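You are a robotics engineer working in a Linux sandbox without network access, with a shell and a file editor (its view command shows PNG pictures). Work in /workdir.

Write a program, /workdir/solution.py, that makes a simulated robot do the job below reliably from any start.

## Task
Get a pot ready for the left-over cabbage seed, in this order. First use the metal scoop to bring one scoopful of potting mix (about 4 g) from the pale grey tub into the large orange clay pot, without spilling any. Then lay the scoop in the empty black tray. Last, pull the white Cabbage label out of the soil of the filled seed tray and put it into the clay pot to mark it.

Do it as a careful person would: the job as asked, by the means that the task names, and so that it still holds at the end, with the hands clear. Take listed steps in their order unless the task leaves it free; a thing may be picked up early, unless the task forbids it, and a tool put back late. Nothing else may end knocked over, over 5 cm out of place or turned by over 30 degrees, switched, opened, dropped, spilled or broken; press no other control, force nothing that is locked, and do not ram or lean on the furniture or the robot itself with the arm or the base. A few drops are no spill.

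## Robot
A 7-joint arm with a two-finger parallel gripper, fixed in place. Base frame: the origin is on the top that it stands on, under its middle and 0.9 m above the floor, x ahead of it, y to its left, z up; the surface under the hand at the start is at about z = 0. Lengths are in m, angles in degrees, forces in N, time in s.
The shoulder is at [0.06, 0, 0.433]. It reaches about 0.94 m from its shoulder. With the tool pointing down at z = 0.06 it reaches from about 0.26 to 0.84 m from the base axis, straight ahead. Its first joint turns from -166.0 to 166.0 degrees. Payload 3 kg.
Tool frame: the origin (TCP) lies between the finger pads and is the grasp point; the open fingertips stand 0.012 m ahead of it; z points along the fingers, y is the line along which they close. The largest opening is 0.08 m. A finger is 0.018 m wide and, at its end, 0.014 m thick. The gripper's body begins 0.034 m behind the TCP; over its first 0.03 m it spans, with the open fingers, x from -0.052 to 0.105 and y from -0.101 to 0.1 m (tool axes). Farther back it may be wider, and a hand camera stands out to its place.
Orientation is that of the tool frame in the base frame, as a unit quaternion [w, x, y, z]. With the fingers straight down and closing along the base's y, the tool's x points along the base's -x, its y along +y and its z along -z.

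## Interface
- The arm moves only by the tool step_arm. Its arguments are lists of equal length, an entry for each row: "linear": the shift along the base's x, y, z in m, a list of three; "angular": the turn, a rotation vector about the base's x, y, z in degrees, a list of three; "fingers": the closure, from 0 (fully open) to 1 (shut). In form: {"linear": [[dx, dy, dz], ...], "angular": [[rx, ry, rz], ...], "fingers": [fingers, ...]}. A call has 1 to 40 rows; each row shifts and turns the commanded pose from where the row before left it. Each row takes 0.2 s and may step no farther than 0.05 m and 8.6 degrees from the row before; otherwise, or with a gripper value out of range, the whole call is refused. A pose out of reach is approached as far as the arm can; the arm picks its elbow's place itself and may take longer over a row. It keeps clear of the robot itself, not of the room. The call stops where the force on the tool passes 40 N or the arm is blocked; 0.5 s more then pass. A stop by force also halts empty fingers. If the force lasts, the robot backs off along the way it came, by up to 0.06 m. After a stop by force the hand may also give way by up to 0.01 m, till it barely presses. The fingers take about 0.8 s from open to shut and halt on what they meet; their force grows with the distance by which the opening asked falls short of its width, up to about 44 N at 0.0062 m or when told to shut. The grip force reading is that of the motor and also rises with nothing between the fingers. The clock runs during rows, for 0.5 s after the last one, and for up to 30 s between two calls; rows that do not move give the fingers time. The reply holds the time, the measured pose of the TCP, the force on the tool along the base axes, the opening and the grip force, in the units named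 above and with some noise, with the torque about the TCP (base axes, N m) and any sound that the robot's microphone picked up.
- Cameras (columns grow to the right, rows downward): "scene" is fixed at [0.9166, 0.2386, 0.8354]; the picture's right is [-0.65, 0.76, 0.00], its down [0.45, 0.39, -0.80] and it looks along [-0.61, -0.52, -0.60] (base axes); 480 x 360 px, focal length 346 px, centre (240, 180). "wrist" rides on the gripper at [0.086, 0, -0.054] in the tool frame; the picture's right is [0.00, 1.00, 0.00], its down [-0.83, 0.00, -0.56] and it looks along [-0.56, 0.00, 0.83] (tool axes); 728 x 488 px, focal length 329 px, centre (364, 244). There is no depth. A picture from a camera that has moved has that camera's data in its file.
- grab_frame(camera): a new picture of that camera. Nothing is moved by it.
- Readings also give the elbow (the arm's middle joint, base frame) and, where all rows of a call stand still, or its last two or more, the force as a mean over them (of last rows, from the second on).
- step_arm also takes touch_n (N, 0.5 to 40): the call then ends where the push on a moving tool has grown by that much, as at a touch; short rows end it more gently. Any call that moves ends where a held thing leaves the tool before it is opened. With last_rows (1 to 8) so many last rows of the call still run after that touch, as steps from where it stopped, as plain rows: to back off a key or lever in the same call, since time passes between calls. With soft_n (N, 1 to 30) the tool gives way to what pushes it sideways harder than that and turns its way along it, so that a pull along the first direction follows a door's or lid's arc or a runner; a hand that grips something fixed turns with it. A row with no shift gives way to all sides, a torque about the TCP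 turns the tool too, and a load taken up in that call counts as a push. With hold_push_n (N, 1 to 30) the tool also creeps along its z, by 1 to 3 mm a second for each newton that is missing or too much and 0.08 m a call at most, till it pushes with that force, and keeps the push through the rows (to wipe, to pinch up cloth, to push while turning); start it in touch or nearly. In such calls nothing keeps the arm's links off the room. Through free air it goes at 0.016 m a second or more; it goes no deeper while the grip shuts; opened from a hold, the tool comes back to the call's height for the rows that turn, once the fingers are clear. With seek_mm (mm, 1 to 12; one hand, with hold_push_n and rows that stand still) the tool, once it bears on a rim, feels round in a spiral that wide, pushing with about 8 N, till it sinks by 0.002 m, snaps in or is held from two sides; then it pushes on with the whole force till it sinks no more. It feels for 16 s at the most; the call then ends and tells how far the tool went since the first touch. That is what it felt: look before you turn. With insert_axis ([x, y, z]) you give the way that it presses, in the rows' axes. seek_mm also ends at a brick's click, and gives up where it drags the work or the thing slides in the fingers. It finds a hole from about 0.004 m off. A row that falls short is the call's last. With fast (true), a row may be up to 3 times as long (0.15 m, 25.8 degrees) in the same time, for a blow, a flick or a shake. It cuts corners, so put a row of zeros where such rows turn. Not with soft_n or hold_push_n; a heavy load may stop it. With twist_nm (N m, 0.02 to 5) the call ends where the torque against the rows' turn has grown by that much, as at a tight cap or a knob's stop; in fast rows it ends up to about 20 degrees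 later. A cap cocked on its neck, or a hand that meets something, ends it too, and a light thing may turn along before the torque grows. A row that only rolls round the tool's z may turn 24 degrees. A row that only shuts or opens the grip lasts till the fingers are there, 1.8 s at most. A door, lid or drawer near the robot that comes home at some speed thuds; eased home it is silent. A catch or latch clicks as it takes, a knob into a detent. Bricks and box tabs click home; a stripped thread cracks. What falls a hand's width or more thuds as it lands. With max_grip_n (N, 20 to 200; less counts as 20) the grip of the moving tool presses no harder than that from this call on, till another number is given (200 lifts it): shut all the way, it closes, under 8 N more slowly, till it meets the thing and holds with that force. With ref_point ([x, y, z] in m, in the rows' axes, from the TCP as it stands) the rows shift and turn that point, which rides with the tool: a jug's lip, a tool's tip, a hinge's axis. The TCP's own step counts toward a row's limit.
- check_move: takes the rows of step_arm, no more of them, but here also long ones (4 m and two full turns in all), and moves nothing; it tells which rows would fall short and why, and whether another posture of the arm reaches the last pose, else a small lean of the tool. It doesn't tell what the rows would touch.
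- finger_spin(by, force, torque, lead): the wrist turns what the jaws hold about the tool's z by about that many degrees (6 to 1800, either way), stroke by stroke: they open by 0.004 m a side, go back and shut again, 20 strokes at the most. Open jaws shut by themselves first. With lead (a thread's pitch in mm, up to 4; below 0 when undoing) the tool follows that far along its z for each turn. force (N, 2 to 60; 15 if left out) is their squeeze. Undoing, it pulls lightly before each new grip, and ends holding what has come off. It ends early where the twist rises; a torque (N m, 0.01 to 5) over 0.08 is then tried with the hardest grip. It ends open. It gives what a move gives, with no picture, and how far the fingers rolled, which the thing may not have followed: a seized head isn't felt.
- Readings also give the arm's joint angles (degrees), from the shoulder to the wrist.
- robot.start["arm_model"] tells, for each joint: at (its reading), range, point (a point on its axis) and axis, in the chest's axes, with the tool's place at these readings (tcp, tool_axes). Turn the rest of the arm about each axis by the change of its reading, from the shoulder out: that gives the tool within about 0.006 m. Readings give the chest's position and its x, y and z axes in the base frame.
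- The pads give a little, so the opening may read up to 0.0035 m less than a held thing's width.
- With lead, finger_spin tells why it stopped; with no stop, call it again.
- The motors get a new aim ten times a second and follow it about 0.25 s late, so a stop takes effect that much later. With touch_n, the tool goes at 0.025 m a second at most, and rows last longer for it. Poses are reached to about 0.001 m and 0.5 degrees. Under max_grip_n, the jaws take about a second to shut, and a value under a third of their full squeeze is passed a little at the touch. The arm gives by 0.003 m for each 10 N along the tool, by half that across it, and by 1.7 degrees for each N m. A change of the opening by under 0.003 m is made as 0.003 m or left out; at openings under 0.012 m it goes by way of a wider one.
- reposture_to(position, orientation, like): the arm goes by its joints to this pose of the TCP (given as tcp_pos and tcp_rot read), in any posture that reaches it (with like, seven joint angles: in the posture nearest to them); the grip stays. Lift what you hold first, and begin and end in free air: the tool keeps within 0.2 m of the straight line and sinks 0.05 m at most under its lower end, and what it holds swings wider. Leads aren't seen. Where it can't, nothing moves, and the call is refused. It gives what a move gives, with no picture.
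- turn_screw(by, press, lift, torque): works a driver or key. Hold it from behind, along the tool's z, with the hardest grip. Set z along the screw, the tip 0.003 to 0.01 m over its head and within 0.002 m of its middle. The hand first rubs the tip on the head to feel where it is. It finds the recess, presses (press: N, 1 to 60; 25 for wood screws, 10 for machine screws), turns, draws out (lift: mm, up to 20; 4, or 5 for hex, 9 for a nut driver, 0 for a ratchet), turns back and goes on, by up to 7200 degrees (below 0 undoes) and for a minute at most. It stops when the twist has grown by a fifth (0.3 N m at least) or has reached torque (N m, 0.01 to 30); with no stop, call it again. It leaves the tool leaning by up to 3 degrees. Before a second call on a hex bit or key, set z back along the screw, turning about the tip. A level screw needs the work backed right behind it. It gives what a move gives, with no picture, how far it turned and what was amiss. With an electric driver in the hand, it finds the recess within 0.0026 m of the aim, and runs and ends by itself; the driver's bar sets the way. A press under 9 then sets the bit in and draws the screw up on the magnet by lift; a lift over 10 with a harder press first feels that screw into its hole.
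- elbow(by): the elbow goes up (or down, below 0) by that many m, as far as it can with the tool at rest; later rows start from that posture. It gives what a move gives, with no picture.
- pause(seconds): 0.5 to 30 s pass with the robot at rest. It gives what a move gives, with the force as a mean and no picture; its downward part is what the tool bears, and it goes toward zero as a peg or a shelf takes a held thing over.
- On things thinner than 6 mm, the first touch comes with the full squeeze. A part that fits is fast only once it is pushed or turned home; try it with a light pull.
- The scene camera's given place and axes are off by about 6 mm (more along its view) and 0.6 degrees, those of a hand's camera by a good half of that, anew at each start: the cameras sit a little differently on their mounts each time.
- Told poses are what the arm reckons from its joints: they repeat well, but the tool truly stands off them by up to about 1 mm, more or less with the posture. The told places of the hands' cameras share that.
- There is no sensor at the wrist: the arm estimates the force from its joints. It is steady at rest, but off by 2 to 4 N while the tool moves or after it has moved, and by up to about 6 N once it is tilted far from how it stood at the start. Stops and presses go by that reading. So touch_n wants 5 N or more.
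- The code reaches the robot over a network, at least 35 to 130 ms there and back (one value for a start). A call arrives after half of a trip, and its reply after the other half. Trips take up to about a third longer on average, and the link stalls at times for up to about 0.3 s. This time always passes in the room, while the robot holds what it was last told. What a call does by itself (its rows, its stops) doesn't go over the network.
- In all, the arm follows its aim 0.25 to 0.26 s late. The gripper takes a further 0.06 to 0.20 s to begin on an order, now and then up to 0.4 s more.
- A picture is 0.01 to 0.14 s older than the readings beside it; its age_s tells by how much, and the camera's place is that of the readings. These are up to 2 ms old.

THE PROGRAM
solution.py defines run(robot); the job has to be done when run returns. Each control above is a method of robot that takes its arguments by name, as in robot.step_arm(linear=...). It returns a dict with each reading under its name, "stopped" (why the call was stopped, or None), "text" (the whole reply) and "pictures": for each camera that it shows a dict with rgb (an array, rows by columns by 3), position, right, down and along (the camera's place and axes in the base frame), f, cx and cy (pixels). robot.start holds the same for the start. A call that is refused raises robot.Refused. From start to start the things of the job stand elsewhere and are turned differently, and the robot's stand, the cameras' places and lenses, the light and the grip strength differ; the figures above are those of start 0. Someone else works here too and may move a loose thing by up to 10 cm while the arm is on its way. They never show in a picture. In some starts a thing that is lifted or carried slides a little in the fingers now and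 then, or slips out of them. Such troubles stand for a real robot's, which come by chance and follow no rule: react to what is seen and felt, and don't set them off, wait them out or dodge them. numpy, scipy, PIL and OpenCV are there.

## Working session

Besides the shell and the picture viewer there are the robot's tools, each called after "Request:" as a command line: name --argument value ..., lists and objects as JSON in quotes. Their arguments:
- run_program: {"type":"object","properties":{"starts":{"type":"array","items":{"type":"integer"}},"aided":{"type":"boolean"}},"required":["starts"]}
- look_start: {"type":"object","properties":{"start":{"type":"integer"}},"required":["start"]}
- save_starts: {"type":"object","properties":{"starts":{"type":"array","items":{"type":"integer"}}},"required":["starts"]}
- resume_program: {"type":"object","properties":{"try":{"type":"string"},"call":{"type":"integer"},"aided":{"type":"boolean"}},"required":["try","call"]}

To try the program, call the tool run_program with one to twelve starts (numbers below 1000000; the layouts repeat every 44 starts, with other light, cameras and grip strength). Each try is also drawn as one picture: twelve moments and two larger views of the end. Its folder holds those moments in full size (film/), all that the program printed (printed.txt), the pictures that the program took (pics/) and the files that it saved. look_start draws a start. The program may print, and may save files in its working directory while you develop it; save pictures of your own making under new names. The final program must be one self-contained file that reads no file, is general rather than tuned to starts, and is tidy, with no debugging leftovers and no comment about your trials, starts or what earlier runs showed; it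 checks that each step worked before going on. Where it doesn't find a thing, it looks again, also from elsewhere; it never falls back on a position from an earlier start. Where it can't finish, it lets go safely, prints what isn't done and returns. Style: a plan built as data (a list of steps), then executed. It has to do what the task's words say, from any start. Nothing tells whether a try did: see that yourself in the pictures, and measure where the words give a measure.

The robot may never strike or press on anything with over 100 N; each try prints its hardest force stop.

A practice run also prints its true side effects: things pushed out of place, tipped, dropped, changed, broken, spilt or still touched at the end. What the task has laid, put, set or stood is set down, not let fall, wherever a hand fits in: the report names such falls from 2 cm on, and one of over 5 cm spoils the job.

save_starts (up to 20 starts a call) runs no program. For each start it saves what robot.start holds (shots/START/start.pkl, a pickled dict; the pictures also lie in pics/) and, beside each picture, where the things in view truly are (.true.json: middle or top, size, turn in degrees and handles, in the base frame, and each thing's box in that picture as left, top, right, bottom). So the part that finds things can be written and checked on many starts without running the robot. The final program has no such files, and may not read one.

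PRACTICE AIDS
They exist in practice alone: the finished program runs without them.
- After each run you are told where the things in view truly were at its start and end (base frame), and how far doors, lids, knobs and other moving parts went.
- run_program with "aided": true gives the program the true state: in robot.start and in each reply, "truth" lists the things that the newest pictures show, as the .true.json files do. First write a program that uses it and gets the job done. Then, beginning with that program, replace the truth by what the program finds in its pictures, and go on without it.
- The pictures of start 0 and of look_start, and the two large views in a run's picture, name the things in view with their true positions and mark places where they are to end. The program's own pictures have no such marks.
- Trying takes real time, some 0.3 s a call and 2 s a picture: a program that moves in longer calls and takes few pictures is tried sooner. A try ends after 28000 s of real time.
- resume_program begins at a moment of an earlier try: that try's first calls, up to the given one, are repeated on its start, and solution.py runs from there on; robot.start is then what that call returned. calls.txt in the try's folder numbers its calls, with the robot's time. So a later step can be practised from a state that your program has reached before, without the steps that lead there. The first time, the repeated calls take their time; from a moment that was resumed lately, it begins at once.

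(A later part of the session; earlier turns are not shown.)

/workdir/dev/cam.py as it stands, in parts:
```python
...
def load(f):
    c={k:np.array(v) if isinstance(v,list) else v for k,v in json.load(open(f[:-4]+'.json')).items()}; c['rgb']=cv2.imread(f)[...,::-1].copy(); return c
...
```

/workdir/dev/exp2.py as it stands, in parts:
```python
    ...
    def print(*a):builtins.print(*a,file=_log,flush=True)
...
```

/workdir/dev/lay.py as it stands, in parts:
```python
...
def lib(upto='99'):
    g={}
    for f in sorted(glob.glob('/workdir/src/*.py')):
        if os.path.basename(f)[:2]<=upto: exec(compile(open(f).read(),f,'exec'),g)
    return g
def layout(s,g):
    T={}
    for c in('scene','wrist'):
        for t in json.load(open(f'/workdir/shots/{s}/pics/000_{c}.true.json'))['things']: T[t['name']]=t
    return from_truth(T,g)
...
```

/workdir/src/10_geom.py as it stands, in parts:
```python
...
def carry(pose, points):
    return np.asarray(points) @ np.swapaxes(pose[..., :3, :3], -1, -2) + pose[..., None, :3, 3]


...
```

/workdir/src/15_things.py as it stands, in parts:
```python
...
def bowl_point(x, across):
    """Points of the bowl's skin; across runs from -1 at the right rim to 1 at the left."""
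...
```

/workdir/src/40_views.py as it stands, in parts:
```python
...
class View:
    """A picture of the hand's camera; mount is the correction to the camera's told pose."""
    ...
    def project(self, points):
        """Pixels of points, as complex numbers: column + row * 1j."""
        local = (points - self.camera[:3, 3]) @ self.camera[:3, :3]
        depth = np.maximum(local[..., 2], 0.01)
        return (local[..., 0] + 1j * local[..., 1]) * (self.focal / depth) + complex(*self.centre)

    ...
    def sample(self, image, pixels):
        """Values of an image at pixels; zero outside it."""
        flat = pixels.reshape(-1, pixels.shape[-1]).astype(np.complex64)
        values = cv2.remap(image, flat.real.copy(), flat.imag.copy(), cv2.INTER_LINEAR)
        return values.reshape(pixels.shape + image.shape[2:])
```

```bash
cd /workdir && cat src/30_motion.py src/40_views.py
```

```text
# ---------------------------------------------------------------- planning and moving

class Setback(Exception):
    """A step went wrong in a way that another attempt may mend."""


class Unreachable(Setback):
    """The arm cannot make a move."""


class Slipped(Setback):
    """What the hand held has left it."""


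def dense(keys, step=0.04, angle=8.0):
    return [pose for start, end in zip(keys, keys[1:]) for pose in between(start, end, step, angle)]


def rows_along(path):
    """How many rows at full stride it takes to follow path[:][i]."""
    steps = [difference(start, end) for start, end in zip(path, path[1:])]
    return sum(np.maximum(np.linalg.norm(line, axis=-1) / 0.04, np.linalg.norm(spin, axis=-1) / 0.14)
               for line, spin in steps)


def rehearse(joints, index, path, scene, balls, gap):
    """Follow path[:][index] from each posture: costs (inf where it fails) and end postures."""
    cost, joints = np.zeros(len(joints)), joints.copy()
    for goals in path:
        live = np.flatnonzero(np.isfinite(cost))
        if not len(live):
            break
        after, miss = follow(joints[live], goals[index[live]], 3)
        free, room = clearance(after, scene, balls), joint_room(after)
        stride = np.abs(after - joints[live]).max(axis=1)
        twist = (after[:, 2] / 150) ** 2 + (after[:, 4] / 200) ** 2 + np.exp(-np.abs(after[:, 1]) / 6) / 3
        strain = np.exp(-np.clip(free, 0, 1) / 0.012) + np.exp(-room / 8) + (stride / 30) ** 2 + twist
        fine = (miss < 1e-3) & (free > gap) & (room > 2.5) & (stride < 24)
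        cost[live] += np.where(fine, strain / len(path), np.inf)
        joints[live] = after
    return cost, joints


def cheapest(cost, count):
    return np.argsort(cost)[:min(count, np.isfinite(cost).sum())]


@dataclass
class Moves:
    """Alternative moves: number i goes through keys[:][i]. Balls are what rides with the tool."""
    keys: list
    prices: np.ndarray = 0.0
    balls: list = ()
    gap: float = 0.003

    def __post_init__(self):
        self.keys = np.array(self.keys)
        self.prices = np.broadcast_to(self.prices, self.keys.shape[1])

    def __getitem__(self, i):
        return list(self.keys[:, i])

    def cost_from(self, joints, index, scene, lenience=0.0):
        path = dense([self.keys[0], *self.keys])
        cost, after = rehearse(joints, index, path, scene, self.balls, max(self.gap - lenience, 0.001))
        return cost + self.prices[index], after

    def options(self, scene, near, tries):
        """Postures at the first key from which the move can be made: number, posture, cost, end posture."""
        tool = np.array(ARM_BALLS[7] + list(self.balls))
        free = (room_gap(carry(self.keys, tool[:, :3]), scene) - tool[:, 3]).min(axis=(0, 2))
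        fit = np.flatnonzero(free > self.gap)
        if not len(fit):
            return fit, np.zeros((0, 7)), np.zeros(0), np.zeros((0, 7))
        index, joints = postures(self.keys[0, fit], max(3, tries // len(fit)), near)
        cost, after = self.cost_from(joints, fit[index], scene)
        best = cheapest(cost, len(cost))
        return fit[index[best]], joints[best], cost[best], after[best]

    def onward(self, joints, scene):
        """Costs, by posture and move, of going straight to the move and making it."""
        source, index = np.divmod(np.arange(len(joints) * len(self.prices)), len(self.prices))
        link = [frames(joints)[source, 7], self.keys[0, index]]
        cost, there = rehearse(joints[source], np.arange(len(index)), dense(link), scene, self.balls, self.gap)
        live = np.isfinite(cost)
        cost[live] += self.cost_from(there[live], index[live], scene)[0]
        return (cost + rows_along(link) / 150).reshape(len(joints), -1)


def ranked(cost, after, then, scene, count):
    """The cheapest of some plans, with the cost of going on from their end postures."""
    best = cheapest(cost, count)
    if then is None or not len(best):
        return best
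    return best[cheapest(cost[best] + then.onward(after[best], scene).min(axis=1), count)]


def steered(start, goals, detours):
    """Tool poses that lead the arm from a posture toward each goal posture, by way of a detour."""
    middles = np.clip((start + goals) / 2 + detours, JOINT_LOW + 10, JOINT_HIGH - 10)
    joints, way = np.tile(start, (len(goals), 1)), []
    for target in (middles, goals):
        for left in range(int(np.abs(target - joints).max() / 10) + 2, 0, -1):
            way.append(frames(joints + (target - joints) / left)[:, 7])
            joints = follow(joints, way[-1], 2)[0]
    return way


class Arm:
    """The robot's controls, in terms of poses."""

    def __init__(self, robot):
        self.robot = robot
        self.reading = robot.start
        self.aim = self.pose
        self.fingers = 1.0 - round(min(self.opening, 0.08) / 0.08, 2)
        self.held = []
        self.chance = np.random.default_rng(1)

    @property
    def pose(self):
        pose = shift(*self.reading['tcp_pos'])
        pose[:3, :3] = Rotation.from_quat(np.roll(self.reading['tcp_rot'], -1)).as_matrix()
        return pose

    @property
    def joints(self):
        return np.array(self.reading['joint angles'], float)

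    @property
    def opening(self):
        return self.reading['gripper_width']

    def note(self, reading):
        self.reading = reading
        stopped = reading['stopped'] or ''
        if stopped or 'is now the measured' in reading['text']:
            self.aim = self.pose
        if self.held and ('left the tool' in stopped or self.opening < 0.0003):
            self.held = []
            raise Slipped('it slipped out of the fingers')
        return stopped

    def rows(self, path):
        line, spin = difference(np.array([self.aim] + path[:-1]), np.array(path))
        return dict(linear=line.tolist(), angular=np.degrees(spin).tolist(), fingers=[self.fingers] * len(path))

    def move(self, keys, step=0.04, angle=8.0, **limits):
        """Go through the poses in straight lines. With touch_n, tells whether something was met."""
        path = dense([self.aim, *keys], step, angle)
        for first in range(0, len(path), 40):
            part = path[first:first + 40]
            rows, self.aim = self.rows(part), part[-1]
            stopped = self.note(self.robot.step_arm(**rows, **limits))
            if stopped and 'touch_n' in limits:
                return True
            if stopped:
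                raise Setback(f'the arm stopped: {stopped}')
        if np.linalg.norm(self.pose[:3, 3] - path[-1][:3, 3]) > 0.012:
            raise Setback('the arm fell short of its aim')
        return False

    def open(self, width):
        self.held = []
        self.set_fingers(1.0 - width / 0.08)

    def set_fingers(self, closure):
        self.fingers = closure
        self.note(self.robot.step_arm(**self.rows([self.aim])))

    def wait(self, seconds):
        self.note(self.robot.pause(seconds=seconds))

    def choose(self, moves, scene):
        """The cheapest of the moves that can be gone to in a straight line, or None."""
        for best in cheapest(moves.onward(self.joints[None], scene)[0], 4):
            if self.within_reach(moves[best]):
                return best
        return None

    def approach(self, moves, scene, then=None, tries=900):
        """Choose a move that leaves one of then possible, and travel to its first pose. Gives its number."""
        index, goals, cost, after = moves.options(scene, self.joints, tries)
        cost = cost + np.linalg.norm(goals - self.joints, axis=1) / 800
        best = ranked(cost, after, then, scene, 80)
        if not len(best):
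            raise Unreachable('it is out of reach')
        index, goals = index[best], goals[best]
        for sway in (0, 25, 40, 40, 55, 55):
            some = np.arange(len(goals)) if not sway else np.arange(160) % min(len(goals), 40)
            way = steered(self.joints, goals[some], self.chance.normal(0, sway, (len(some), 7)))
            balls = finger_balls(self.opening) + self.held
            gap = min(0.02, clearance(self.joints[None], scene, balls)[0] - 0.002)
            cost, there = rehearse(np.tile(self.joints, (len(some), 1)), np.arange(len(some)), way, scene, balls, gap)
            own, after = moves.cost_from(there, index[some], scene)
            cost = cost + own + rows_along([self.aim] + way) / (80 if self.held else 150)
            for best in ranked(cost, after, then, scene, 16)[:4]:
                travel, number = self.thinned([poses[best] for poses in way]), index[some[best]]
                if self.within_reach(travel + moves[number][1:]):
                    self.move(travel)
                    if self.within_reach(moves[number]) and np.isfinite(
                            moves.cost_from(self.joints[None], np.array([number]), scene, 0.003)[0][0]):
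                        return number
                    break
        for number, joints in zip(index[:6], goals):
            if self.reposture(joints, scene):
                return number
        raise Unreachable('no way there was found for the arm')

    def thinned(self, way):
        """The way without the poses that lie less than a row beyond the one before."""
        kept = [self.aim]
        for pose, ahead in zip(way, way[1:]):
            if rows_along([kept[-1], ahead]) > 1:
                kept.append(pose)
        return kept[1:] + way[-1:]

    def within_reach(self, keys):
        try:
            return 'would fall short' not in self.robot.check_move(**self.rows(dense([self.aim, *keys], 1, 90)[:40]))
        except self.robot.Refused:
            return True

    def reposture(self, joints, scene):
        """Change to a posture by the joints, high above everything."""
        goal = frames(joints[None])[0, 7]
        height = 0.42 if self.held else 0.32
        ends = []
        for start in (self.joints, joints):
            low = frames(start[None])[:, 7]
            inward = (SHOULDER - low[0, :3, 3]) * [1, 1, 0]
            inward *= max(0.0, 1 - 0.65 / np.linalg.norm(inward))
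            high = shift(*inward[:2], max(0.0, height - low[0, 2, 3])) @ low
            cost, after = rehearse(start[None], np.zeros(1, int), dense([low, high]), scene, [], 0.003)
            if not np.isfinite(cost[0]):
                return False
            ends.append((high[0], after[0]))
        self.move([ends[0][0]])
        high, like = ends[1]
        try:
            reading = self.robot.reposture_to(
                position=high[:3, 3].tolist(), like=like.tolist(),
                orientation=np.roll(Rotation.from_matrix(high[:3, :3]).as_quat(), 1).tolist())
        except self.robot.Refused:
            return False
        self.aim = high
        stopped = self.note(reading)
        if stopped:
            raise Setback(f'the arm stopped: {stopped}')
        self.move([goal])
        return True


# ---------------------------------------------------------------- pictures

def corners(low, high):
    return np.array(list(product(*zip(low, high))))


def looking_moves(target, eyes, rolls, raised=10.0):
    """Tool poses that show the target from any of the eyes, raised in the picture clear of the fingers."""
    tools = []
    for eye, roll in product(eyes, rolls):
        sight = np.subtract(target, eye)
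        dip = np.degrees(np.arctan2(-sight[2], np.hypot(*sight[:2])))
        camera = placed(eye, heading(sight), dip + 90) @ turn('z', roll - 90) @ turn('x', -raised)
        tools.append(camera @ inverse(HAND_CAMERA))
    return Moves([tools], 0.0, finger_balls(0.08), gap=0.03)


class View:
    """A picture of the hand's camera; mount is the correction to the camera's told pose."""

    def __init__(self, picture, mount, opening):
        self.rgb = np.ascontiguousarray(picture['rgb'])
        self.told = shift(*picture['position'])
        axes = np.column_stack([picture[axis] for axis in ('right', 'down', 'along')])
        self.told[:3, :3] = Rotation.from_matrix(axes).as_matrix()
        self.mount, self.focal = mount, picture['f']
        self.centre = np.array([picture['cx'], picture['cy']]) - 0.5
        self.tool = self.told @ inverse(HAND_CAMERA)
        self.lab = cv2.cvtColor(self.rgb.astype(np.float32) / 255, cv2.COLOR_RGB2Lab)
        self.clear = np.ones(self.rgb.shape[:2], np.uint8)
        self.fields = {}
        for side in (-1, 1):
            near = side * (opening / 2 - 0.001)
            self.hide(carry(self.tool, np.vstack([corners((-0.01, near, -0.01), (0.01, near + side * 0.017, 0.014)),
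                                                  corners((-0.012, near, -0.034), (0.012, near + side * 0.03, -0.02))])))
        self.hide(corners((-0.195, -0.125, 0.07), (0.15, 0.215, 0.1)))

    @property
    def camera(self):
        return self.told @ self.mount

    def project(self, points):
        """Pixels of points, as complex numbers: column + row * 1j."""
        local = (points - self.camera[:3, 3]) @ self.camera[:3, :3]
        depth = np.maximum(local[..., 2], 0.01)
        return (local[..., 0] + 1j * local[..., 1]) * (self.focal / depth) + complex(*self.centre)

    def outline(self, points):
        """Mask of the convex outline of some points."""
        mask = np.zeros_like(self.clear)
        pixels = self.project(points[(points - self.camera[:3, 3]) @ self.camera[:3, 2] > 0.01])
        if len(pixels) > 2:
            hull = cv2.convexHull(np.column_stack([pixels.real, pixels.imag]).round().astype(np.int32))
            cv2.fillConvexPoly(mask, hull, 1)
        return mask

    def hide(self, points):
        self.clear &= 1 - cv2.dilate(self.outline(points), np.ones((7, 7), np.uint8))

    def sample(self, image, pixels):
        """Values of an image at pixels; zero outside it."""
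        flat = pixels.reshape(-1, pixels.shape[-1]).astype(np.complex64)
        values = cv2.remap(image, flat.real.copy(), flat.imag.copy(), cv2.INTER_LINEAR)
        return values.reshape(pixels.shape + image.shape[2:])
```

```bash
cd /workdir && cat src/60_moves.py dev/exp2.py dev/run7.py dev/run8.py
```

```text
# ---------------------------------------------------------------- grips and paths

def lifted(poses, *heights):
    return [shift(z=height) @ poses for height in heights]


def riding(balls, grip):
    """A held thing's balls in the tool frame; a grip is the tool's pose in the thing's frame."""
    return np.column_stack([carry(inverse(grip), balls[:, :3]), balls[:, 3]]).tolist()


def handle_grip(back, lean, roll, flip):
    return shift(-back, 0, 0.001) @ turn('x', roll) @ turn('y', -lean) @ turn('z', flip) @ DOWN


def working_grips():
    """Grips from behind, in which the hand's camera looks into the bowl."""
    choices = list(product((0.05, 0.043), (57, 53), (0, -11, 11, -22, 22)))
    return (np.array([handle_grip(back, lean, roll, 180) for back, lean, roll in choices]),
            np.array([(0.05 - back) * 20 + (57 - lean) / 20 + abs(roll) / 80 for back, lean, roll in choices]))


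def fetching_grips():
    """Any grip that serves to move the scoop: on its handle, or on a wall of its bowl."""
    handle = [(handle_grip(back, lean, roll, flip), back + abs(lean) / 300) for back, lean, roll, flip
              in product((0.025, 0.045, 0.07), (-30, 0, 30), range(0, 360, 24), (0, 180))]
    walls = [(shift(*bowl_point(x, side * 0.75)) @ turn('x', -side * 30) @ turn('y', lean) @ turn('z', flip) @ DOWN, 1)
             for x, side, lean, flip in product((0.025, 0.06, 0.085), (-1, 1), (-35, 0, 35), (0, 180))]
    grips, prices = zip(*handle, *walls)
    return np.array(grips), np.array(prices)


def label_grips():
    """Pinches of the label's faces at a top corner; a slight skew gains reach."""
    choices = list(product((-1, 1), range(10, 91, 10), (0, -3, 3, -6, 6, -9, 9), (0, 180), (0.004, 0.008, 0.012)))
    grips = [shift(0, -side * aside, aside / 2 - 0.01) @ turn('z', side * 90 + skew) @ turn('y', dip + 90)
             @ turn('z', flip) for side, dip, skew, flip, aside in choices]
    return np.array(grips), np.array([(skew / 7) ** 2 + aside * 40 + (90 - dip) / 200
                                      for _, dip, skew, _, aside in choices])


# A path of the scoop lists, for its lip: the way ahead of a vessel's axis, the height, the pitch and the roll.
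def digging_path(height):
    return [(0, 0.17, 55, 0), (0, 0.06, 62, 0), (0.003, height, 60, 0), (0.035, height, 48, 0),
            (0.035, 0.08, 42, 0), (0.025, 0.14, 25, 0), (0.02, 0.18, -5, 0), (0.02, 0.24, -32, 0), (0.02, 0.21, -10, 0)]


def pouring_path(shape, side):
    """The lip curls up and keeps mix back, so the scoop is rolled over as well as tipped."""
    path = [(0.01, 0.06, -10, 0), (0, 0.01, 18, 0), (0, -0.008, 35, 0), (0.012, -0.022, 47, 30),
            (0.015, -0.022, 47, 140), (0.015, 0.06, 47, 140)]
    return [(ahead, shape['height'] + height, pitch, side * roll) for ahead, height, pitch, roll in path]


def tool_path(path, centre, yaw, grip):
    return [placed(centre + unit(yaw) * ahead + [0, 0, height], yaw, pitch) @ shift(*-SCOOP_LIP) @ turn('x', roll) @ grip
            for ahead, height, pitch, roll in path]


def scoop_moves(paths, centre, grip):
    """Each of the paths at a vessel, from every side that faces the robot; also their yaws."""
    choices = list(product(heading(centre - SHOULDER) + np.arange(-105, 106, 15), paths))
    keys = np.swapaxes([tool_path(path, centre, yaw, grip) for yaw, path in choices], 0, 1)
    return Moves(keys, 0.0, finger_balls(0.022), gap=0.008), choices


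def pouring_moves(scene, name, grip):
    shape = TUB if name == 'tub' else POT
    return scoop_moves([pouring_path(shape, side) for side in (-1, 1)], scene[name], grip)


def scoop_room(poses, scene):
    """Distance from scoops in these poses to the things around them, the bench left aside."""
    points = carry(poses, SCOOP_BALLS[:, :3])
    return (things_gap(points, scene) - SCOOP_BALLS[:, 3]).min(axis=-1)


def grasping_moves(poses, grips, prices):
    tools = (poses[:, None] @ grips).reshape(-1, 4, 4)
    return Moves(lifted(tools, 0.11, 0.04, 0), np.tile(prices, len(poses)), finger_balls(0.044), gap=0.002)


def regrasp_places(scene, near):
    """Free places between the stand and the tub where the scoop can be given a working grip."""
    toward = heading(scene['tub'] - SHOULDER)
    poses = np.array([shift(SHOULDER[0]) @ turn('z', toward) @ placed((x, y, 0), yaw) @ inverse(SCOOP_MIDDLE) @ SCOOP_REST
                      for x, y, yaw in product(np.arange(0.15, 0.56, 0.05), np.arange(-0.2, 0.21, 0.05), range(0, 360, 20))])
    poses = poses[(scoop_room(poses, scene) > 0.03) & (things_gap(poses[:, :3, 3] + [0, 0, 0.06], scene) > 0.05)]
    moves = grasping_moves(poses, working_grips()[0][:1], [0.0])
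    index, _, cost, _ = moves.options(scene, near, 2500)
    first = np.sort(np.unique(index, return_index=True)[1])
    return poses[index[first]], cost[first]


def fetching_moves(scene, near):
    """Take the scoop any way that suits and set it down for a working grip; also the grips and places."""
    scoop = scene['scoop']
    grips, prices = fetching_grips()
    index, _, cost, _ = grasping_moves(scoop[None], grips, prices).options(scene, near, 900)
    first = np.sort(np.unique(index, return_index=True)[1])[:30]
    grips, prices = grips[index[first]], cost[first]
    places, costs = regrasp_places(scene, near)
    costs = costs + rows_along([scoop, places]) / 60
    routes = []
    for place, cost in [(places[i], costs[i]) for i in cheapest(costs, 60)]:
        for lift in (0.015, 0.15):
            route = [shift(z=lift) @ scoop, shift(z=lift) @ place]
            if scoop_room(np.array(dense(route)), scene).min() > min(0.012, scoop_room(scoop, scene) - 0.002):
                routes.append((route + [shift(z=0.002) @ place], cost + lift * 5))
                break
    routes = sorted(routes, key=lambda route: route[1])[:24]
    if not routes or not len(grips):
        raise Setback('there is no way to move the scoop into reach')
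    choices = [(grip, route, price + cost) for (grip, price), (route, cost) in product(zip(grips, prices), routes)]
    keys = [lifted(scoop @ grip, 0.11, 0.04, 0) + [pose @ grip for pose in route] + lifted(route[-1] @ grip, 0.1)
            for grip, route, _ in choices]
    return Moves(np.swapaxes(keys, 0, 1), np.array([choice[2] for choice in choices]), finger_balls(0.04), 0.002), choices


def laying_moves(scene, grip):
    poses = np.array([scene['tray'] @ placed((x, y, TRAY_FLOOR), yaw) @ inverse(SCOOP_MIDDLE) @ SCOOP_REST
                      for x, y, yaw in product(np.linspace(-0.12, 0.12, 7), (-0.03, 0, 0.03), range(0, 360, 15))])
    room = scoop_room(poses, scene)
    poses, room = poses[room > 0.02], room[room > 0.02]
    return Moves(lifted(poses @ grip, 0.12, 0.03, 0.002), np.exp(-room / 0.025), finger_balls(0.04), gap=0.002)


def planting_moves(scene, grip):
    """The label as deep in the pot as the hand allows."""
    choices = list(product(np.arange(0.06, 0.125, 0.008), range(0, 360, 20), (0, -15, 15, -30, 30), (0, -20, 20)))
    tools = np.array([placed(scene['pot'] + [0, 0, height], yaw, pitch, roll) @ shift(z=0.05) @ grip
                      for height, yaw, roll, pitch in choices])
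    return Moves(lifted(tools, 0.11, 0), np.array([choice[0] * 40 for choice in choices]),
                 finger_balls(0.014) + riding(LABEL_BALLS, grip), gap=0.005)


import pickle,time,builtins,os
if not os.environ.get('MOCK'):
    _log=open('log.txt','w')
    def print(*a):builtins.print(*a,file=_log,flush=True)
def from_truth(T):
    T={t['name']:t for t in T}
    fl=T['spare flat'];tray=placed([*fl['centre'][:2],0],fl['yaw'])
    sc=T['potting scoop']
    return dict(tub=np.r_[T['potting mix tub']['centre'][:2],0],pot=np.r_[T['clay plant pot']['centre'][:2],0],tray=tray,
      **{'seed tray':tray@placed([-.165,.612,0],9)},label=tray@placed([.062,.695,.14],9),
      scoop=placed([*sc['centre'][:2],0],sc['yaw']+180)@shift(-.021,-.0014)@SCOOP_REST)
class A(Arm):
    def note(s,l):
        print('t',l['time_s'],l['tcp_pos'],l['tcp_rot'] if s.rot else '',l['joint angles'],'F',l['ft_force'],'w',l['gripper_width'],l['stopped'] or '',l.get('sound',''));return Arm.note(s,l)
    def reposture(s,*a):print('REPOSTURE');return Arm.reposture(s,*a)
    def shot(s,cam='wrist',tag=''):
        r=s.robot.grab_frame(camera=cam);print('SHOT',tag)
        for t in r.get('truth',[]):
            if any(k in t['name'] for k in s.watch):print('     ',t['name'],t['centre'],t['yaw'],t['tilt'],t['foot_top_z'])
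        return r
    watch=();rot=0
def grip(lean,front,roll=0,back=.06):
    return shift(-back,0,.001)@turn('x',roll)@turn('y',-lean)@(turn('z',180) if front else np.eye(4))@DOWN
def lip(c,yaw,x,z,p,roll=0): return placed(c+unit(yaw)*x+[0,0,z],yaw,p)@shift(-.13,0,.0175)@turn('x',roll)
def hold(g):return np.c_[carry(inverse(g),SCOOP_BALLS[:,:3]),SCOOP_BALLS[:,3]]
import time
def run(robot,N=1):
    a=A(robot);a.watch=('mix','scoop','label');sc=from_truth(robot.start['truth']);t0=time.process_time()
    def tick(n):print('##',n,'cpu %.1f'%(time.process_time()-t0),'t',a.reading['time_s'],a.joints)
    G,pr=working_grips();M=grasping_moves(sc['scoop'][None],G,pr)
    if not (M.options(sc,a.joints,900)[2]<1.0).any():
        F,ch=fetching_moves(sc,a.joints);tick('fetchplan');i=a.approach(F,sc);k=F[i];a.open(.04);a.shot();a.move(k[1:3],.02);a.set_fingers(1.);a.held=riding(SCOOP_BALLS,ch[i][0])
        a.move(k[3:6],.025,6);a.open(.04);a.move(k[6:]);sc['scoop']=shift(z=-.002)@ch[i][1][-1];tick('fetched lift %.3f price %.2f'%(k[3][2,3]-k[2][2,3],ch[i][2]))
        r=a.shot()
        if 'truth' in r:sc['scoop']=from_truth([t for t in robot.start['truth'] if t['name']!='potting scoop']+[t for t in r['truth'] if t['name']=='potting scoop'])['scoop']
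        M=grasping_moves(sc['scoop'][None],G,pr)
    i=a.approach(M,sc);g=G[i];a.open(.044);a.shot();a.move(M[i][1:],.02);a.set_fingers(1.);a.held=riding(SCOOP_BALLS,g);a.move(M[i][:1]);a.shot();tick('taken %d'%i)
    for n,z in enumerate(DEPTHS):
        D,ch=scoop_moves([digging_path(z)],sc['tub'],g);P=pouring_moves(sc,'pot',g)[0]
        i=a.approach(D,sc,then=P);k=D[i];a.move(k[1:2]);a.move(k[2:5],.006,2);a.move(k[5:8],.015,4);a.wait(.5);a.shot(tag='count');a.move(k[8:],.03,6);tick('dug')
        if n<len(DEPTHS)-1:
            B=pouring_moves(sc,'tub',g)[0];i=a.choose(B,sc);k=B[i];a.move(k[:1],.025,5);a.move(k[1:5],.012,5);a.move(k[5:]);a.shot(tag='empty');tick('dumped')
    i=a.choose(P,sc);k=P[i];a.move(k[:1],.025,5);a.shot();a.move(k[1:4],.008,3);a.shot();a.move(k[4:5],.008,6);a.wait(.5);a.shot();a.move(k[5:]);a.shot();tick('poured')
    L=laying_moves(sc,g);i=a.approach(L,sc);k=L[i];a.shot();a.move(k[1:2]);a.move(k[2:],.008);a.shot();a.open(.04);a.move(k[:1]);a.shot();tick('laid')
    G,pr=label_grips();M=Moves(lifted(sc['label']@G,.06,.045,.03,.015,0),pr,finger_balls(.026))
    i=a.approach(M,sc);g=G[i];k=M[i];a.open(.026);a.shot();a.move(k[1:],.01);a.set_fingers(1.);a.held=riding(LABEL_BALLS,g);a.move(k[:1],.008);a.move(lifted(k[0],.02));tick('pulled %.2f'%pr[i])
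    Q=planting_moves(sc,g);i=a.approach(Q,sc);k=Q[i];a.shot();a.move(k[1:],.015);a.open(.014);a.move(k[:1],.02);a.shot();tick('planted %.3f'%(Q.prices[i]/40))
DEPTHS=(.033,.033,.033)
def run(robot):
    a=A(robot);a.rot=1;sc=from_truth(robot.start['truth']);h=heading(a.pose[:3,3]-SHOULDER);foot=SHOULDER*[1,1,0]
    def see(M,scn,tag):
        try:a.approach(M,scn,tries=200);a.wait(.5);r=a.shot(tag=tag)
        except Setback as e:print('FAILED',tag,e)
    for d in(0,-50,50):
        see(looking_moves(foot+unit(h+d)*.56,[foot+unit(h+d)*.5+[0,0,.66]],(0,180),0),{},'survey')
    c=(sc['scoop']@SCOOP_MIDDLE)[:3,3];o=heading(c-foot)
    for d in(-50,50):see(looking_moves(c,[c+unit(o+d+e)*r+[0,0,.28] for e in(-20,0,20) for r in(.1,.16)],range(0,360,45)),sc,'scoop')
    c=sc['label'][:3,3]-[0,0,.02];n=heading(sc['label'][:3,0])+180
    for d in(0,50):see(looking_moves(c,[c+unit(n+d+e)*r+[0,0,z] for e in(-10,0,10) for r in(.16,.2) for z in(.16,.2)],range(0,360,45)),sc,'label')
```

```bash
cd /workdir && cat dev/lay.py dev/cam.py dev/ba.py dev/mont.py dev/mock.py dev/mockall.py; ls runs | tr '\n' ' '; ls runs/016_start0 runs/016_start0/pics; cat runs/016_start0/pics/001_wrist.json
```

```text
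import json,pickle,numpy as np,glob,os
def lib(upto='99'):
    g={}
    for f in sorted(glob.glob('/workdir/src/*.py')):
        if os.path.basename(f)[:2]<=upto: exec(compile(open(f).read(),f,'exec'),g)
    return g
def layout(s,g):
    T={}
    for c in('scene','wrist'):
        for t in json.load(open(f'/workdir/shots/{s}/pics/000_{c}.true.json'))['things']: T[t['name']]=t
    return from_truth(T,g)
def from_truth(T,g):
    placed,shift=g['placed'],g['shift']
    fl=T['spare flat'];tray=placed([*fl['centre'][:2],0],fl['yaw'])
    sc=T['potting scoop']
    return dict(tub=np.r_[T['potting mix tub']['centre'][:2],0],pot=np.r_[T['clay plant pot']['centre'][:2],0],tray=tray,
      **{'seed tray':tray@placed([-.165,.612,0],9)},label=tray@placed([.062,.695,.14],9),
      scoop=placed([*sc['centre'][:2],0],sc['yaw']+180)@shift(-.021,-.0025)@g['SCOOP_REST'])
import json,cv2,numpy as np
def load(f):
    c={k:np.array(v) if isinstance(v,list) else v for k,v in json.load(open(f[:-4]+'.json')).items()}; c['rgb']=cv2.imread(f)[...,::-1].copy(); return c
def proj(c,P):
    d=np.asarray(P,float)-c['position']; z=d@c['along']; return np.stack([c['cx']+c['f']*(d@c['right'])/z,c['cy']+c['f']*(d@c['down'])/z],-1)
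def ray(c,u,v): return c['along']+c['right']*(u-c['cx'])/c['f']+c['down']*(v-c['cy'])/c['f']
def hit(c,u,v,z): r=ray(c,u,v); return c['position']+r*(z-c['position'][2])/r[2]
def tri(obs):
    A=np.zeros((3,3));b=np.zeros(3)
    for c,u,v in obs:
        r=ray(c,u,v);r/=np.linalg.norm(r);M=np.eye(3)-np.outer(r,r);A+=M;b+=M@c['position']
    p=np.linalg.solve(A,b); return p,[np.round(proj(c,p)-[u,v],1) for c,u,v in obs]
def crop(c,x0,y0,w,h,s,grid=20):
    im=cv2.resize(c['rgb'][y0:y0+h,x0:x0+w,::-1],None,fx=s,fy=s,interpolation=cv2.INTER_CUBIC)
    if grid:
        for x in range((x0//grid+1)*grid,x0+w,grid): cv2.line(im,(int((x-x0+.5)*s),0),(int((x-x0+.5)*s),6),(0,255,255));cv2.putText(im,str(x),(int((x-x0)*s)-10,18),0,.35,(0,255,255))
        for y in range((y0//grid+1)*grid,y0+h,grid): cv2.line(im,(0,int((y-y0+.5)*s)),(6,int((y-y0+.5)*s)),(0,255,255));cv2.putText(im,str(y),(8,int((y-y0)*s)+5),0,.35,(0,255,255))
    return im
def ortho(c,z,x0,x1,y0,y1,res):
    X,Y=np.meshgrid(np.arange(x0,x1,res),np.arange(y1,y0,-res));P=np.stack([X,Y,X*0+z],-1)
    uv=proj(c,P)-.5;uv[((P-c['position'])@c['along'])<.02]=-99
    return cv2.remap(c['rgb'][...,::-1].copy(),uv[...,0].astype('f4'),uv[...,1].astype('f4'),cv2.INTER_LINEAR)
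from cam import *
from scipy.spatial.transform import Rotation as Rot
from scipy.optimize import least_squares
def axes(c):
    A=np.stack([c['right'],c['down'],c['along']],1);U,_,V=np.linalg.svd(A);return U@V
def corrected(c,x):
    A=axes(c);B=A@Rot.from_rotvec(x[3:6]).as_matrix();d=dict(c);d['position']=c['position']+A@x[:3];d['right'],d['down'],d['along']=B.T;return d
def feats(c):
    g=cv2.cvtColor(c['rgb'],cv2.COLOR_RGB2GRAY);m=np.full(g.shape,255,np.uint8);m[325:,:260]=0;m[325:,460:]=0
    k,d=cv2.SIFT_create(2500,contrastThreshold=.02).detectAndCompute(g,m);return np.array([p.pt for p in k]),d
def gaps(a,b,pa,pb):
    def R(c,p):
        r=np.stack([(p[:,0]-c['cx']+.5)/c['f'],(p[:,1]-c['cy']+.5)/c['f'],np.ones(len(p))],1)@axes(c).T;return r/np.linalg.norm(r,axis=1)[:,None]
    ra,rb=R(a,pa),R(b,pb);t=b['position']-a['position'];n=np.cross(ra,rb);nn=np.linalg.norm(n,axis=1)
    sa=(np.cross(t,rb)*n).sum(1)/nn**2;sb=(np.cross(t,ra)*n).sum(1)/nn**2
    e=(n@t)/np.sqrt((np.cross(t,ra)**2).sum(1)+(np.cross(t,rb)**2).sum(1))*a['f']
    return e,sa,sb
def calib(cs,verbose=True):
    F=[feats(c) for c in cs];M=[]
    for i in range(len(cs)):
        for j in range(i):
            m=[p for p,q in cv2.BFMatcher().knnMatch(F[i][1],F[j][1],k=2) if p.distance<.72*q.distance]
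            if len(m)<12: continue
            pa=F[i][0][[p.queryIdx for p in m]];pb=F[j][0][[p.trainIdx for p in m]]
            e,sa,sb=gaps(cs[i],cs[j],pa,pb);ok=(abs(e)<20)&(sa>.1)&(sb>.1)&(sa<2.5)
            if ok.sum()>=12: M.append((i,j,pa[ok],pb[ok]))
    def res(x):
        C=[corrected(c,x) for c in cs]
        return np.concatenate([gaps(C[i],C[j],pa,pb)[0]*min(1,(30/len(pa))**.5) for i,j,pa,pb in M]+[x[:3]/.0035,x[3:]/.006])
    x=least_squares(res,np.zeros(6),loss='soft_l1',f_scale=.5,x_scale=.003).x
    if verbose:
        C=[corrected(c,x) for c in cs]
        for i,j,pa,pb in M:
            e=gaps(C[i],C[j],pa,pb)[0];print(i,j,len(pa),'before %.2f after med %.2f mad %.2f'%(np.median(abs(gaps(cs[i],cs[j],pa,pb)[0])),np.median(e),np.median(abs(e-np.median(e)))))
    print('mm',np.round(x[:3]*1e3,2),'deg',np.round(np.degrees(x[3:]),2));return x
import sys,cv2,numpy as np
out,cols,sc=sys.argv[1],int(sys.argv[2]),float(sys.argv[3])
ims=[]
for f in sys.argv[4:]:
    im=cv2.imread(f); im=cv2.resize(im,None,fx=sc,fy=sc,interpolation=cv2.INTER_AREA if sc<1 else cv2.INTER_CUBIC)
    p=f.split('/'); cv2.putText(im,(p[1][-10:] if len(p)>2 else '')+' '+p[-1][:-4],(4,14),0,.45,(0,255,255),1); ims.append(im)
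h=max(i.shape[0] for i in ims);w=max(i.shape[1] for i in ims)
ims=[np.pad(i,((0,h-i.shape[0]),(0,w-i.shape[1]),(0,0))) for i in ims]
while len(ims)%cols: ims.append(ims[0]*0)
cv2.imwrite(out,np.vstack([np.hstack(ims[i:i+cols]) for i in range(0,len(ims),cols)]))
import os;os.environ['MOCK']='1'
import pickle,json,sys,numpy as np,runpy,time
from scipy.spatial.transform import Rotation
class Mock:
    class Refused(Exception):pass
    def __init__(s,start,g):
        s.g=g;s.start=pickle.load(open(f'/workdir/shots/{start}/start.pkl','rb'));T={}
        for c in('scene','wrist'):
            for t in json.load(open(f'/workdir/shots/{start}/pics/000_{c}.true.json'))['things']: T[t['name']]=t
        s.start['truth']=list(T.values());s.J=np.array(s.start['joint angles'],float);s.w=.08;s.t=0;s.trace=[]
    def reply(s):
        P=s.g['frames'](s.J[None])[0,7];x,y,z,w=Rotation.from_matrix(P[:3,:3]).as_quat()
        return {'stopped':None,'text':'','time_s':round(s.t,1),'tcp_pos':P[:3,3].round(4).tolist(),'tcp_rot':[w,x,y,z],'joint angles':s.J.round(1).tolist(),'ft_force':[0,0,0],'mean force':[0,0,0],'gripper_width':s.w,'finger_force':0,'pictures':{}}
    def step_arm(s,linear,angular,fingers,**k):
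        assert 1<=len(linear)<=40
        P=s.g['frames'](s.J[None])[0,7]
        for l,a in zip(linear,angular):
            m=3 if k.get('fast') else 1
            assert np.linalg.norm(l)<=.05*m and np.linalg.norm(a)<=8.6*m
            P=P.copy();P[:3,3]+=l;P[:3,:3]=Rotation.from_rotvec(a,degrees=True).as_matrix()@P[:3,:3]
            J,m=s.g['follow'](s.J[None],P[None],4);s.J=J[0];s.t+=.2;s.trace.append(s.J)
            if m[0]>.002:print('MOCK short',m);break
        s.w=max(.0215,.08*(1-fingers[-1]));s.t+=.5;return s.reply()
    def reposture_to(s,position,orientation,like):s.J=np.array(like);s.t+=3;s.trace.append(s.J);return s.reply()
    def check_move(s,**k):return {}
    def pause(s,seconds):s.t+=seconds;return s.reply()
    def grab_frame(s,camera):return {'pictures':{camera:s.start['pictures'][camera]}}
if __name__=='__main__':
    g=runpy.run_path('/workdir/solution.py')
    for st in sys.argv[1:]:
        t=time.time();g['run'](Mock(int(st),g));print('cpu',time.time()-t)
import sys,io,contextlib,runpy,traceback,os
os.environ['OMP_NUM_THREADS']=os.environ['OPENBLAS_NUM_THREADS']='1'
from multiprocessing import Pool
from mock import *
def one(s):
    g=runpy.run_path('/workdir/solution.py');o=io.StringIO();err=''
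    with contextlib.redirect_stdout(o):
        try:g['run'](Mock(s,g))
        except Exception as e:err='FAIL %r line %s'%(e,[f.lineno for f in traceback.extract_tb(e.__traceback__)][1:])
    L=o.getvalue().splitlines()
    return '%d '%s+'; '.join(l[3:].split(' cpu')[0] if l[:2]=='##' else l for l in L if l[:2]=='##' or l[:3] in('REP','MOC'))+' '+[l for l in L if l[:2]=='##'][-1].split('cpu')[1].split('[')[0]+err if any(l[:2]=='##' for l in L) else '%d '%s+err
with Pool(2) as p:
    for r in p.imap(one,[int(a) for a in sys.argv[1:]] or range(32)):print(r,flush=True)
002_start1 004_start0 005_start0 006_start13 006_start27 007_start8 008_start8 009_start8 010_start8 011_start27 012_start27 013_start27 014_start0 014_start1 014_start11 015_start0 015_start1 015_start27 015_start4 016_start0 016_start1 016_start10 016_start11 016_start2 016_start3 016_start4 016_start5 016_start6 016_start7 016_start8 016_start9 017_start12 017_start13 017_start14 017_start15 017_start16 017_start17 017_start18 017_start19 017_start20 017_start21 018_start22 018_start23 018_start24 018_start25 018_start26 018_start27 018_start28 018_start29 018_start30 018_start31 runs/016_start0:
calls.txt
film
film.png
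pics
printed.txt
solution.py

runs/016_start0/pics:
000_scene.json
000_scene.png
000_wrist.json
000_wrist.png
005_wrist.json
005_wrist.png
011_wrist.json
011_wrist.png
017_wrist.json
017_wrist.png
023_wrist.json
023_wrist.png
028_wrist.json
028_wrist.png
034_wrist.json
034_wrist.png
039_wrist.json
039_wrist.pngcat: runs/016_start0/pics/001_wrist.json: No such file or directory
```

```bash
cd /workdir && python dev/mont.py /tmp/m.png 4 0.6 runs/016_start0/pics/*_wrist.png runs/016_start3/pics/*_wrist.png
```

```text
(no output)
```

View /tmp/m.png

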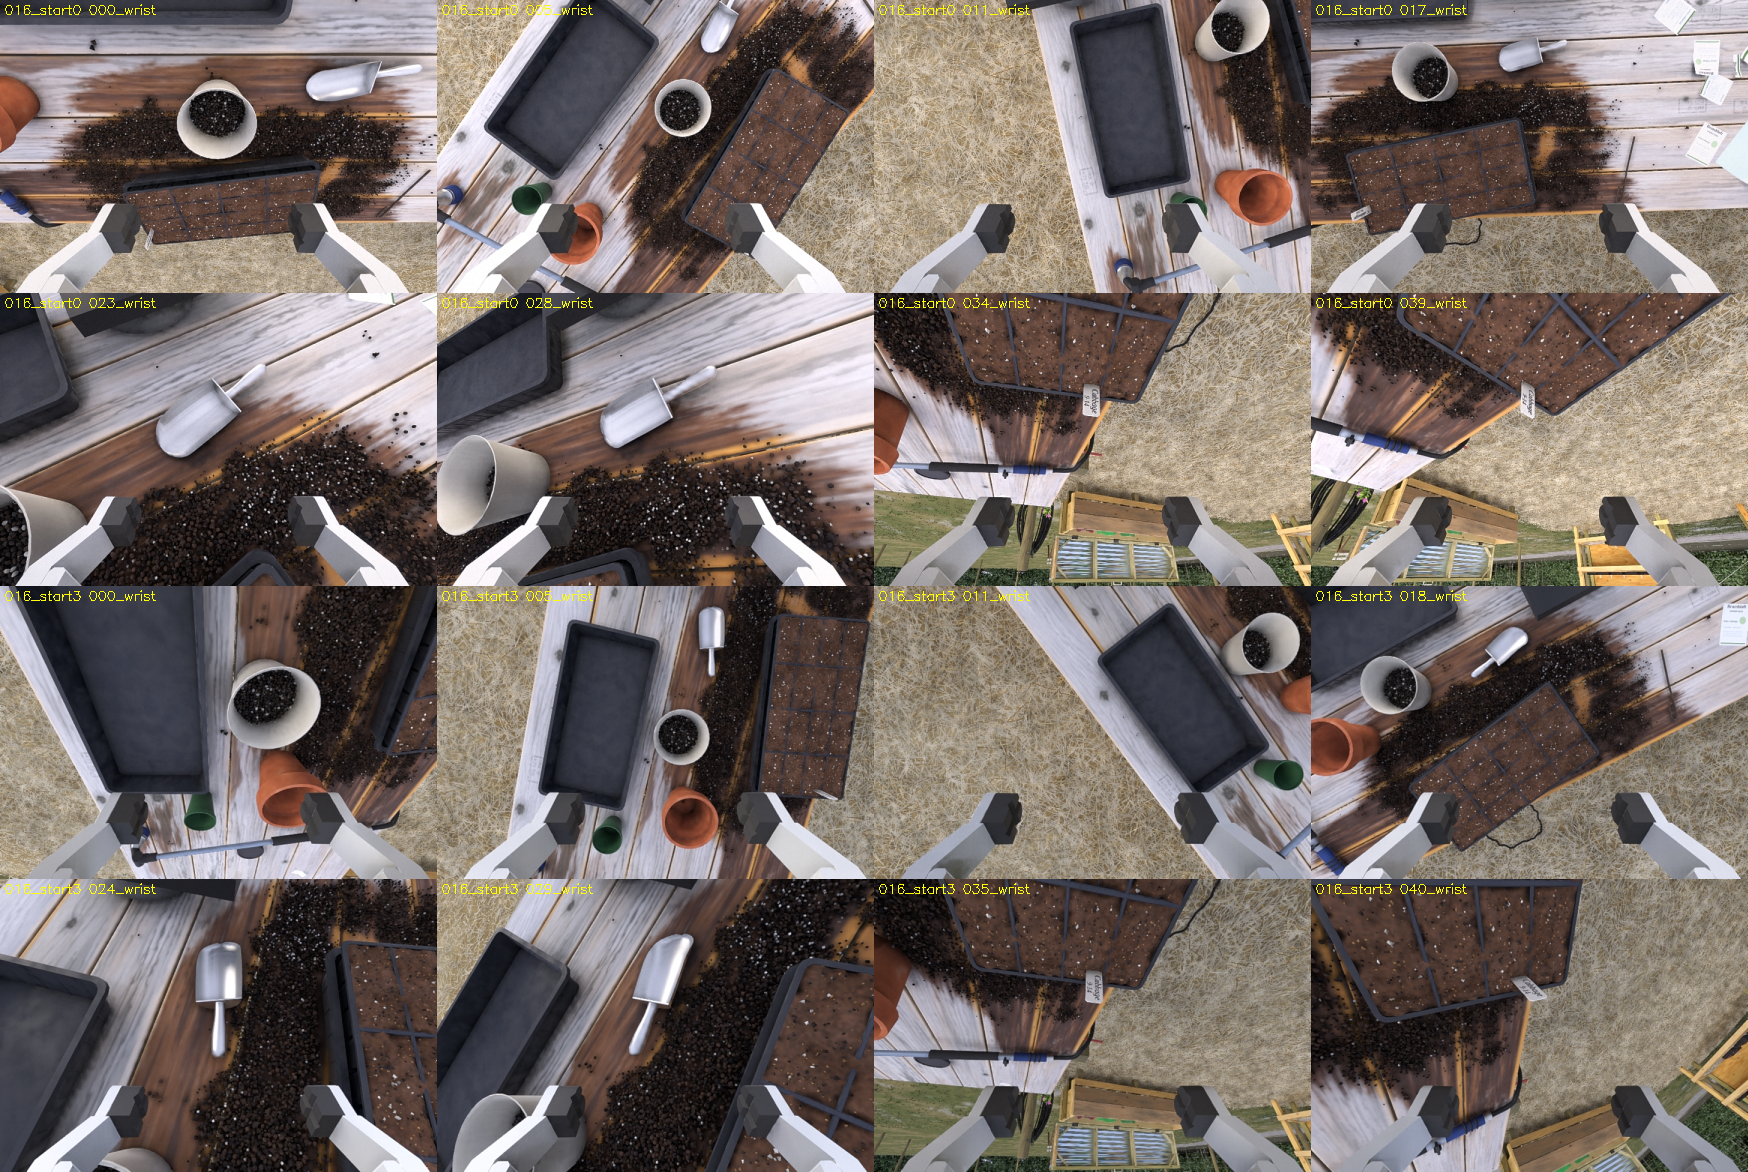

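```bash
cd /workdir && cat runs/016_start0/pics/005_wrist.json; grep -l FAILED runs/01[678]*/printed.txt runs/01[678]*/log.txt; for d in runs/01[678]_*; do echo -n "$(basename $d):$(ls $d/pics/*_wrist.png | wc -l) "; done
```

```text
{"position": [0.3676, -0.3935, 0.6605], "right": [0.7872, 0.6167, -0.0006], "down": [0.6141, -0.7838, 0.0919], "along": [0.0562, -0.0727, -0.9957], "f": 329.3, "cx": 364.0, "cy": 244.0, "age_s": 0.051}016_start0:8 016_start1:8 016_start10:8 016_start11:8 016_start2:8 016_start3:8 016_start4:8 016_start5:8 016_start6:8 016_start7:8 016_start8:8 016_start9:8 017_start12:8 017_start13:8 017_start14:8 017_start15:8 017_start16:8 017_start17:8 017_start18:8 017_start19:8 017_start20:8 017_start21:8 018_start22:8 018_start23:8 018_start24:8 018_start25:8 018_start26:8 018_start27:8 018_start28:8 018_start29:8 018_start30:8 018_start31:8 
```

```bash
cd /workdir && cat > dev/data.py <<'E'
import os;os.environ['OMP_NUM_THREADS']=os.environ['OPENBLAS_NUM_THREADS']='1'
import glob,numpy as np,cv2
cv2.setNumThreads(1)
from cam import load
from lay import lib,layout
def pics(s):
    d=[d for d in glob.glob('/workdir/runs/01[678]_start%d'%s)][0]
    return [load(f) for f in sorted(glob.glob(d+'/pics/*_wrist.png'))]
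E
cat > dev/t4.py <<'E'
from data import *
g=lib('40');globals().update(g)
for s in range(32):
    P=pics(s);T=layout(s,g);V=[View(p,np.eye(4),.08) for p in P]
    W=[]
    for v in V[:4]:
        px=v.rgb.reshape(-1,3)[v.clear.ravel()>0];m=px.min(1);W.append(np.median(px[m>=np.percentile(m,92)],0))
    w=np.max(W,0)
    a=np.linspace(0,6.28,40);ring=np.c_[np.cos(a),np.sin(a),0*a]
    grid=np.array(list(product(np.linspace(-.2,.2,9),np.linspace(-.09,.09,5),[0])))
    S=dict(pot=T['pot']+ring*.071+[0,0,.14],tub=T['tub']+ring*.072+[0,0,.108],tray=carry(T['tray'],grid),seed=carry(T['seed tray'],grid+[0,0,.08]),
      scoop=carry(T['scoop'],bowl_point(np.linspace(.02,.1,6)[:,None],np.linspace(-.6,.6,5)).reshape(-1,3)),label=carry(T['label'],np.array([(0,y,z) for y in(-.005,0,.005) for z in(-.008,-.02,-.03)])))
    o='%2d w%s '%(s,w.astype(int))
    for k,pts in S.items():
        c=[]
        for v in (V[:4] if k!='label' else V[6:]):
            lab=cv2.cvtColor(np.clip(v.rgb/w*.9,0,1).astype('f4'),cv2.COLOR_RGB2Lab)
            p=v.project(pts);ok=v.sample(v.clear.astype('f4'),p)>.99;c+=list(v.sample(lab,p)[ok])
        o+='%s %s '%(k,'%3d %3d %3d'%tuple(np.median(c,0)) if len(c) else None)
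    print(o)
E
cd dev && python t4.py
```

```text
 0 w[234 232 239] pot  59  26  28 tub  74   0   1 tray  27   1  -5 seed  30   8  11 scoop  79   1  -6 label  81   1   2 
 1 w[207 211 214] pot  57  31  31 tub  69   2   6 tray  27   1  -2 seed  29  10  13 scoop  78   3   0 label  66   4   6 
 2 w[237 254 255] pot  51  28  27 tub  66   2   1 tray  24   1  -4 seed  26   8   9 scoop  60   3  -3 label  76   3   1 
 3 w[211 209 224] pot  56  28  31 tub  72  -1   3 tray  26   0  -5 seed  28   7  10 scoop  83   0  -3 label  67   0   2 
 4 w[218 221 240] pot  52  28  30 tub  75  -1   4 tray  25   0  -5 seed  25   6   8 scoop  68   0  -5 label  66   0   1 
 5 w[219 229 241] pot  51  27  29 tub  67   0   3 tray  24   1  -4 seed  27   8  10 scoop  69   1  -3 label  71   1   3 
 6 w[220 229 233] pot  54  31  32 tub  68   4   7 tray  25   2  -2 seed  27  10  12 scoop  60   3   0 label  69   5   6 
 7 w[252 255 255] pot  48  25  25 tub  62   1   3 tray  22   1  -3 seed  26   8  11 scoop  73   2  -2 label  75   3   3 
 8 w[218 220 227] pot  49  29  29 tub  67   2   7 tray  23   1  -1 seed  28  10  13 scoop  70   2   0 label  55   3   6 
 9 w[196 195 202] pot  60  23  24 tub  77   0   5 tray  26   0  -4 seed  29   7  12 scoop  77  -1  -3 label  77   0   3 
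10 w[238 246 253] pot  51  25  28 tub  71   0   4 tray  25   0  -4 seed  26   6  10 scoop  69   0  -3 label  65   0   2 
11 w[192 207 212] pot  53  31  30 tub  70   4   3 tray  24   2  -4 seed  26  10  11 scoop  67   4  -3 label  68   4   3 
12 w[218 217 232] pot  53  27  30 tub  78  -1   5 tray  27   0  -4 seed  31   7  12 scoop  71   0  -2 label  72   0   4 
13 w[219 216 215] pot  56  28  31 tub  75  -1   5 tray  27   0  -4 seed  29   7  11 scoop  77   0  -4 label  71   0   3 
14 w[235 255 255] pot  50  27  26 tub  69   2   1 tray  25   1  -6 seed  29   8   9 scoop  64   3  -7 label  76   3   0 
15 w[210 208 207] pot  53  28  31 tub  79   0   5 tray  26   0  -4 seed  31   7  11 scoop  59   0   3 label  76   0   1 
16 w[195 214 224] pot  54  31  32 tub  68   2   6 tray  25   1  -2 seed  27   9  11 scoop  71   3   0 label  73   3   6 
17 w[191 193 199] pot  53  26  29 tub  75   0   5 tray  26   0  -4 seed  27   7  11 scoop  79   0  -2 label  80   0   3 
18 w[204 204 208] pot  51  24  26 tub  70   0   3 tray  24   0  -4 seed  27   7  11 scoop  75   0  -4 label  65   0   2 
19 w[216 216 224] pot  54  25  27 tub  73  -1   3 tray  27   0  -4 seed  28   7  11 scoop  82   0  -4 label  78   0   3 
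20 w[238 255 255] pot  48  26  24 tub  62   3   1 tray  22   2  -4 seed  25   9   9 scoop  67   4  -5 label  64   4   1 
21 w[255 255 255] pot  67  25  30 tub  90   0   0 tray  35   0  -9 seed  38   7  10 scoop  90   0   0 label  90   0   0 
22 w[216 216 218] pot  56  31  34 tub  70   0   4 tray  24   0  -3 seed  26   7  10 scoop  49   0  -2 label  76   0   2 
23 w[213 215 227] pot  56  19  18 tub  78  -1   6 tray  26   0  -4 seed  28   7  10 scoop  65   0  -4 label  82   0   4 
24 w[188 207 231] pot  54  26  29 tub  74  -2   1 tray  27   0  -6 seed  28   6   9 scoop  55   0  -5 label  75  -2   1 
25 w[234 243 250] pot  50  28  29 tub  72   1   3 tray  28   1  -4 seed  28   8  10 scoop  71   1  -4 label  76   1   3 
26 w[235 247 252] pot  49  30  32 tub  69   2   4 tray  26   1  -3 seed  27   9  11 scoop  75   2  -2 label  66   2   3 
27 w[205 200 203] pot  58  27  29 tub  72  -1   2 tray  26   0  -5 seed  28   7  10 scoop  81   0  -5 label  78  -1   1 
28 w[220 221 229] pot  48  29  31 tub  72   0   6 tray  27   0  -3 seed  28   8  12 scoop  80   0   0 label  83   1   5 
29 w[247 242 247] pot  44  25  27 tub  77  -2   2 tray  29   0  -5 seed  29   6  10 scoop  69  -1  -4 label  62  -1   1 
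30 w[206 204 212] pot  58  28  31 tub  71  -1   2 tray  26   0  -5 seed  27   7  10 scoop  71   0  -5 label  81  -1   3 
31 w[210 222 225] pot  57  32  32 tub  70   2   4 tray  27   1  -4 seed  29   9  12 scoop  65   2  -3 label  81   3   4 
```

```bash
cd /workdir && python dev/mont.py /tmp/m.png 3 0.8 $(ls runs/017_start21/pics/*_wrist.png | sed -n '2p;4,8p')  $(ls runs/018_start23/pics/*_wrist.png | sed -n '2p;5p;7p')
```

```text
(no output)
```

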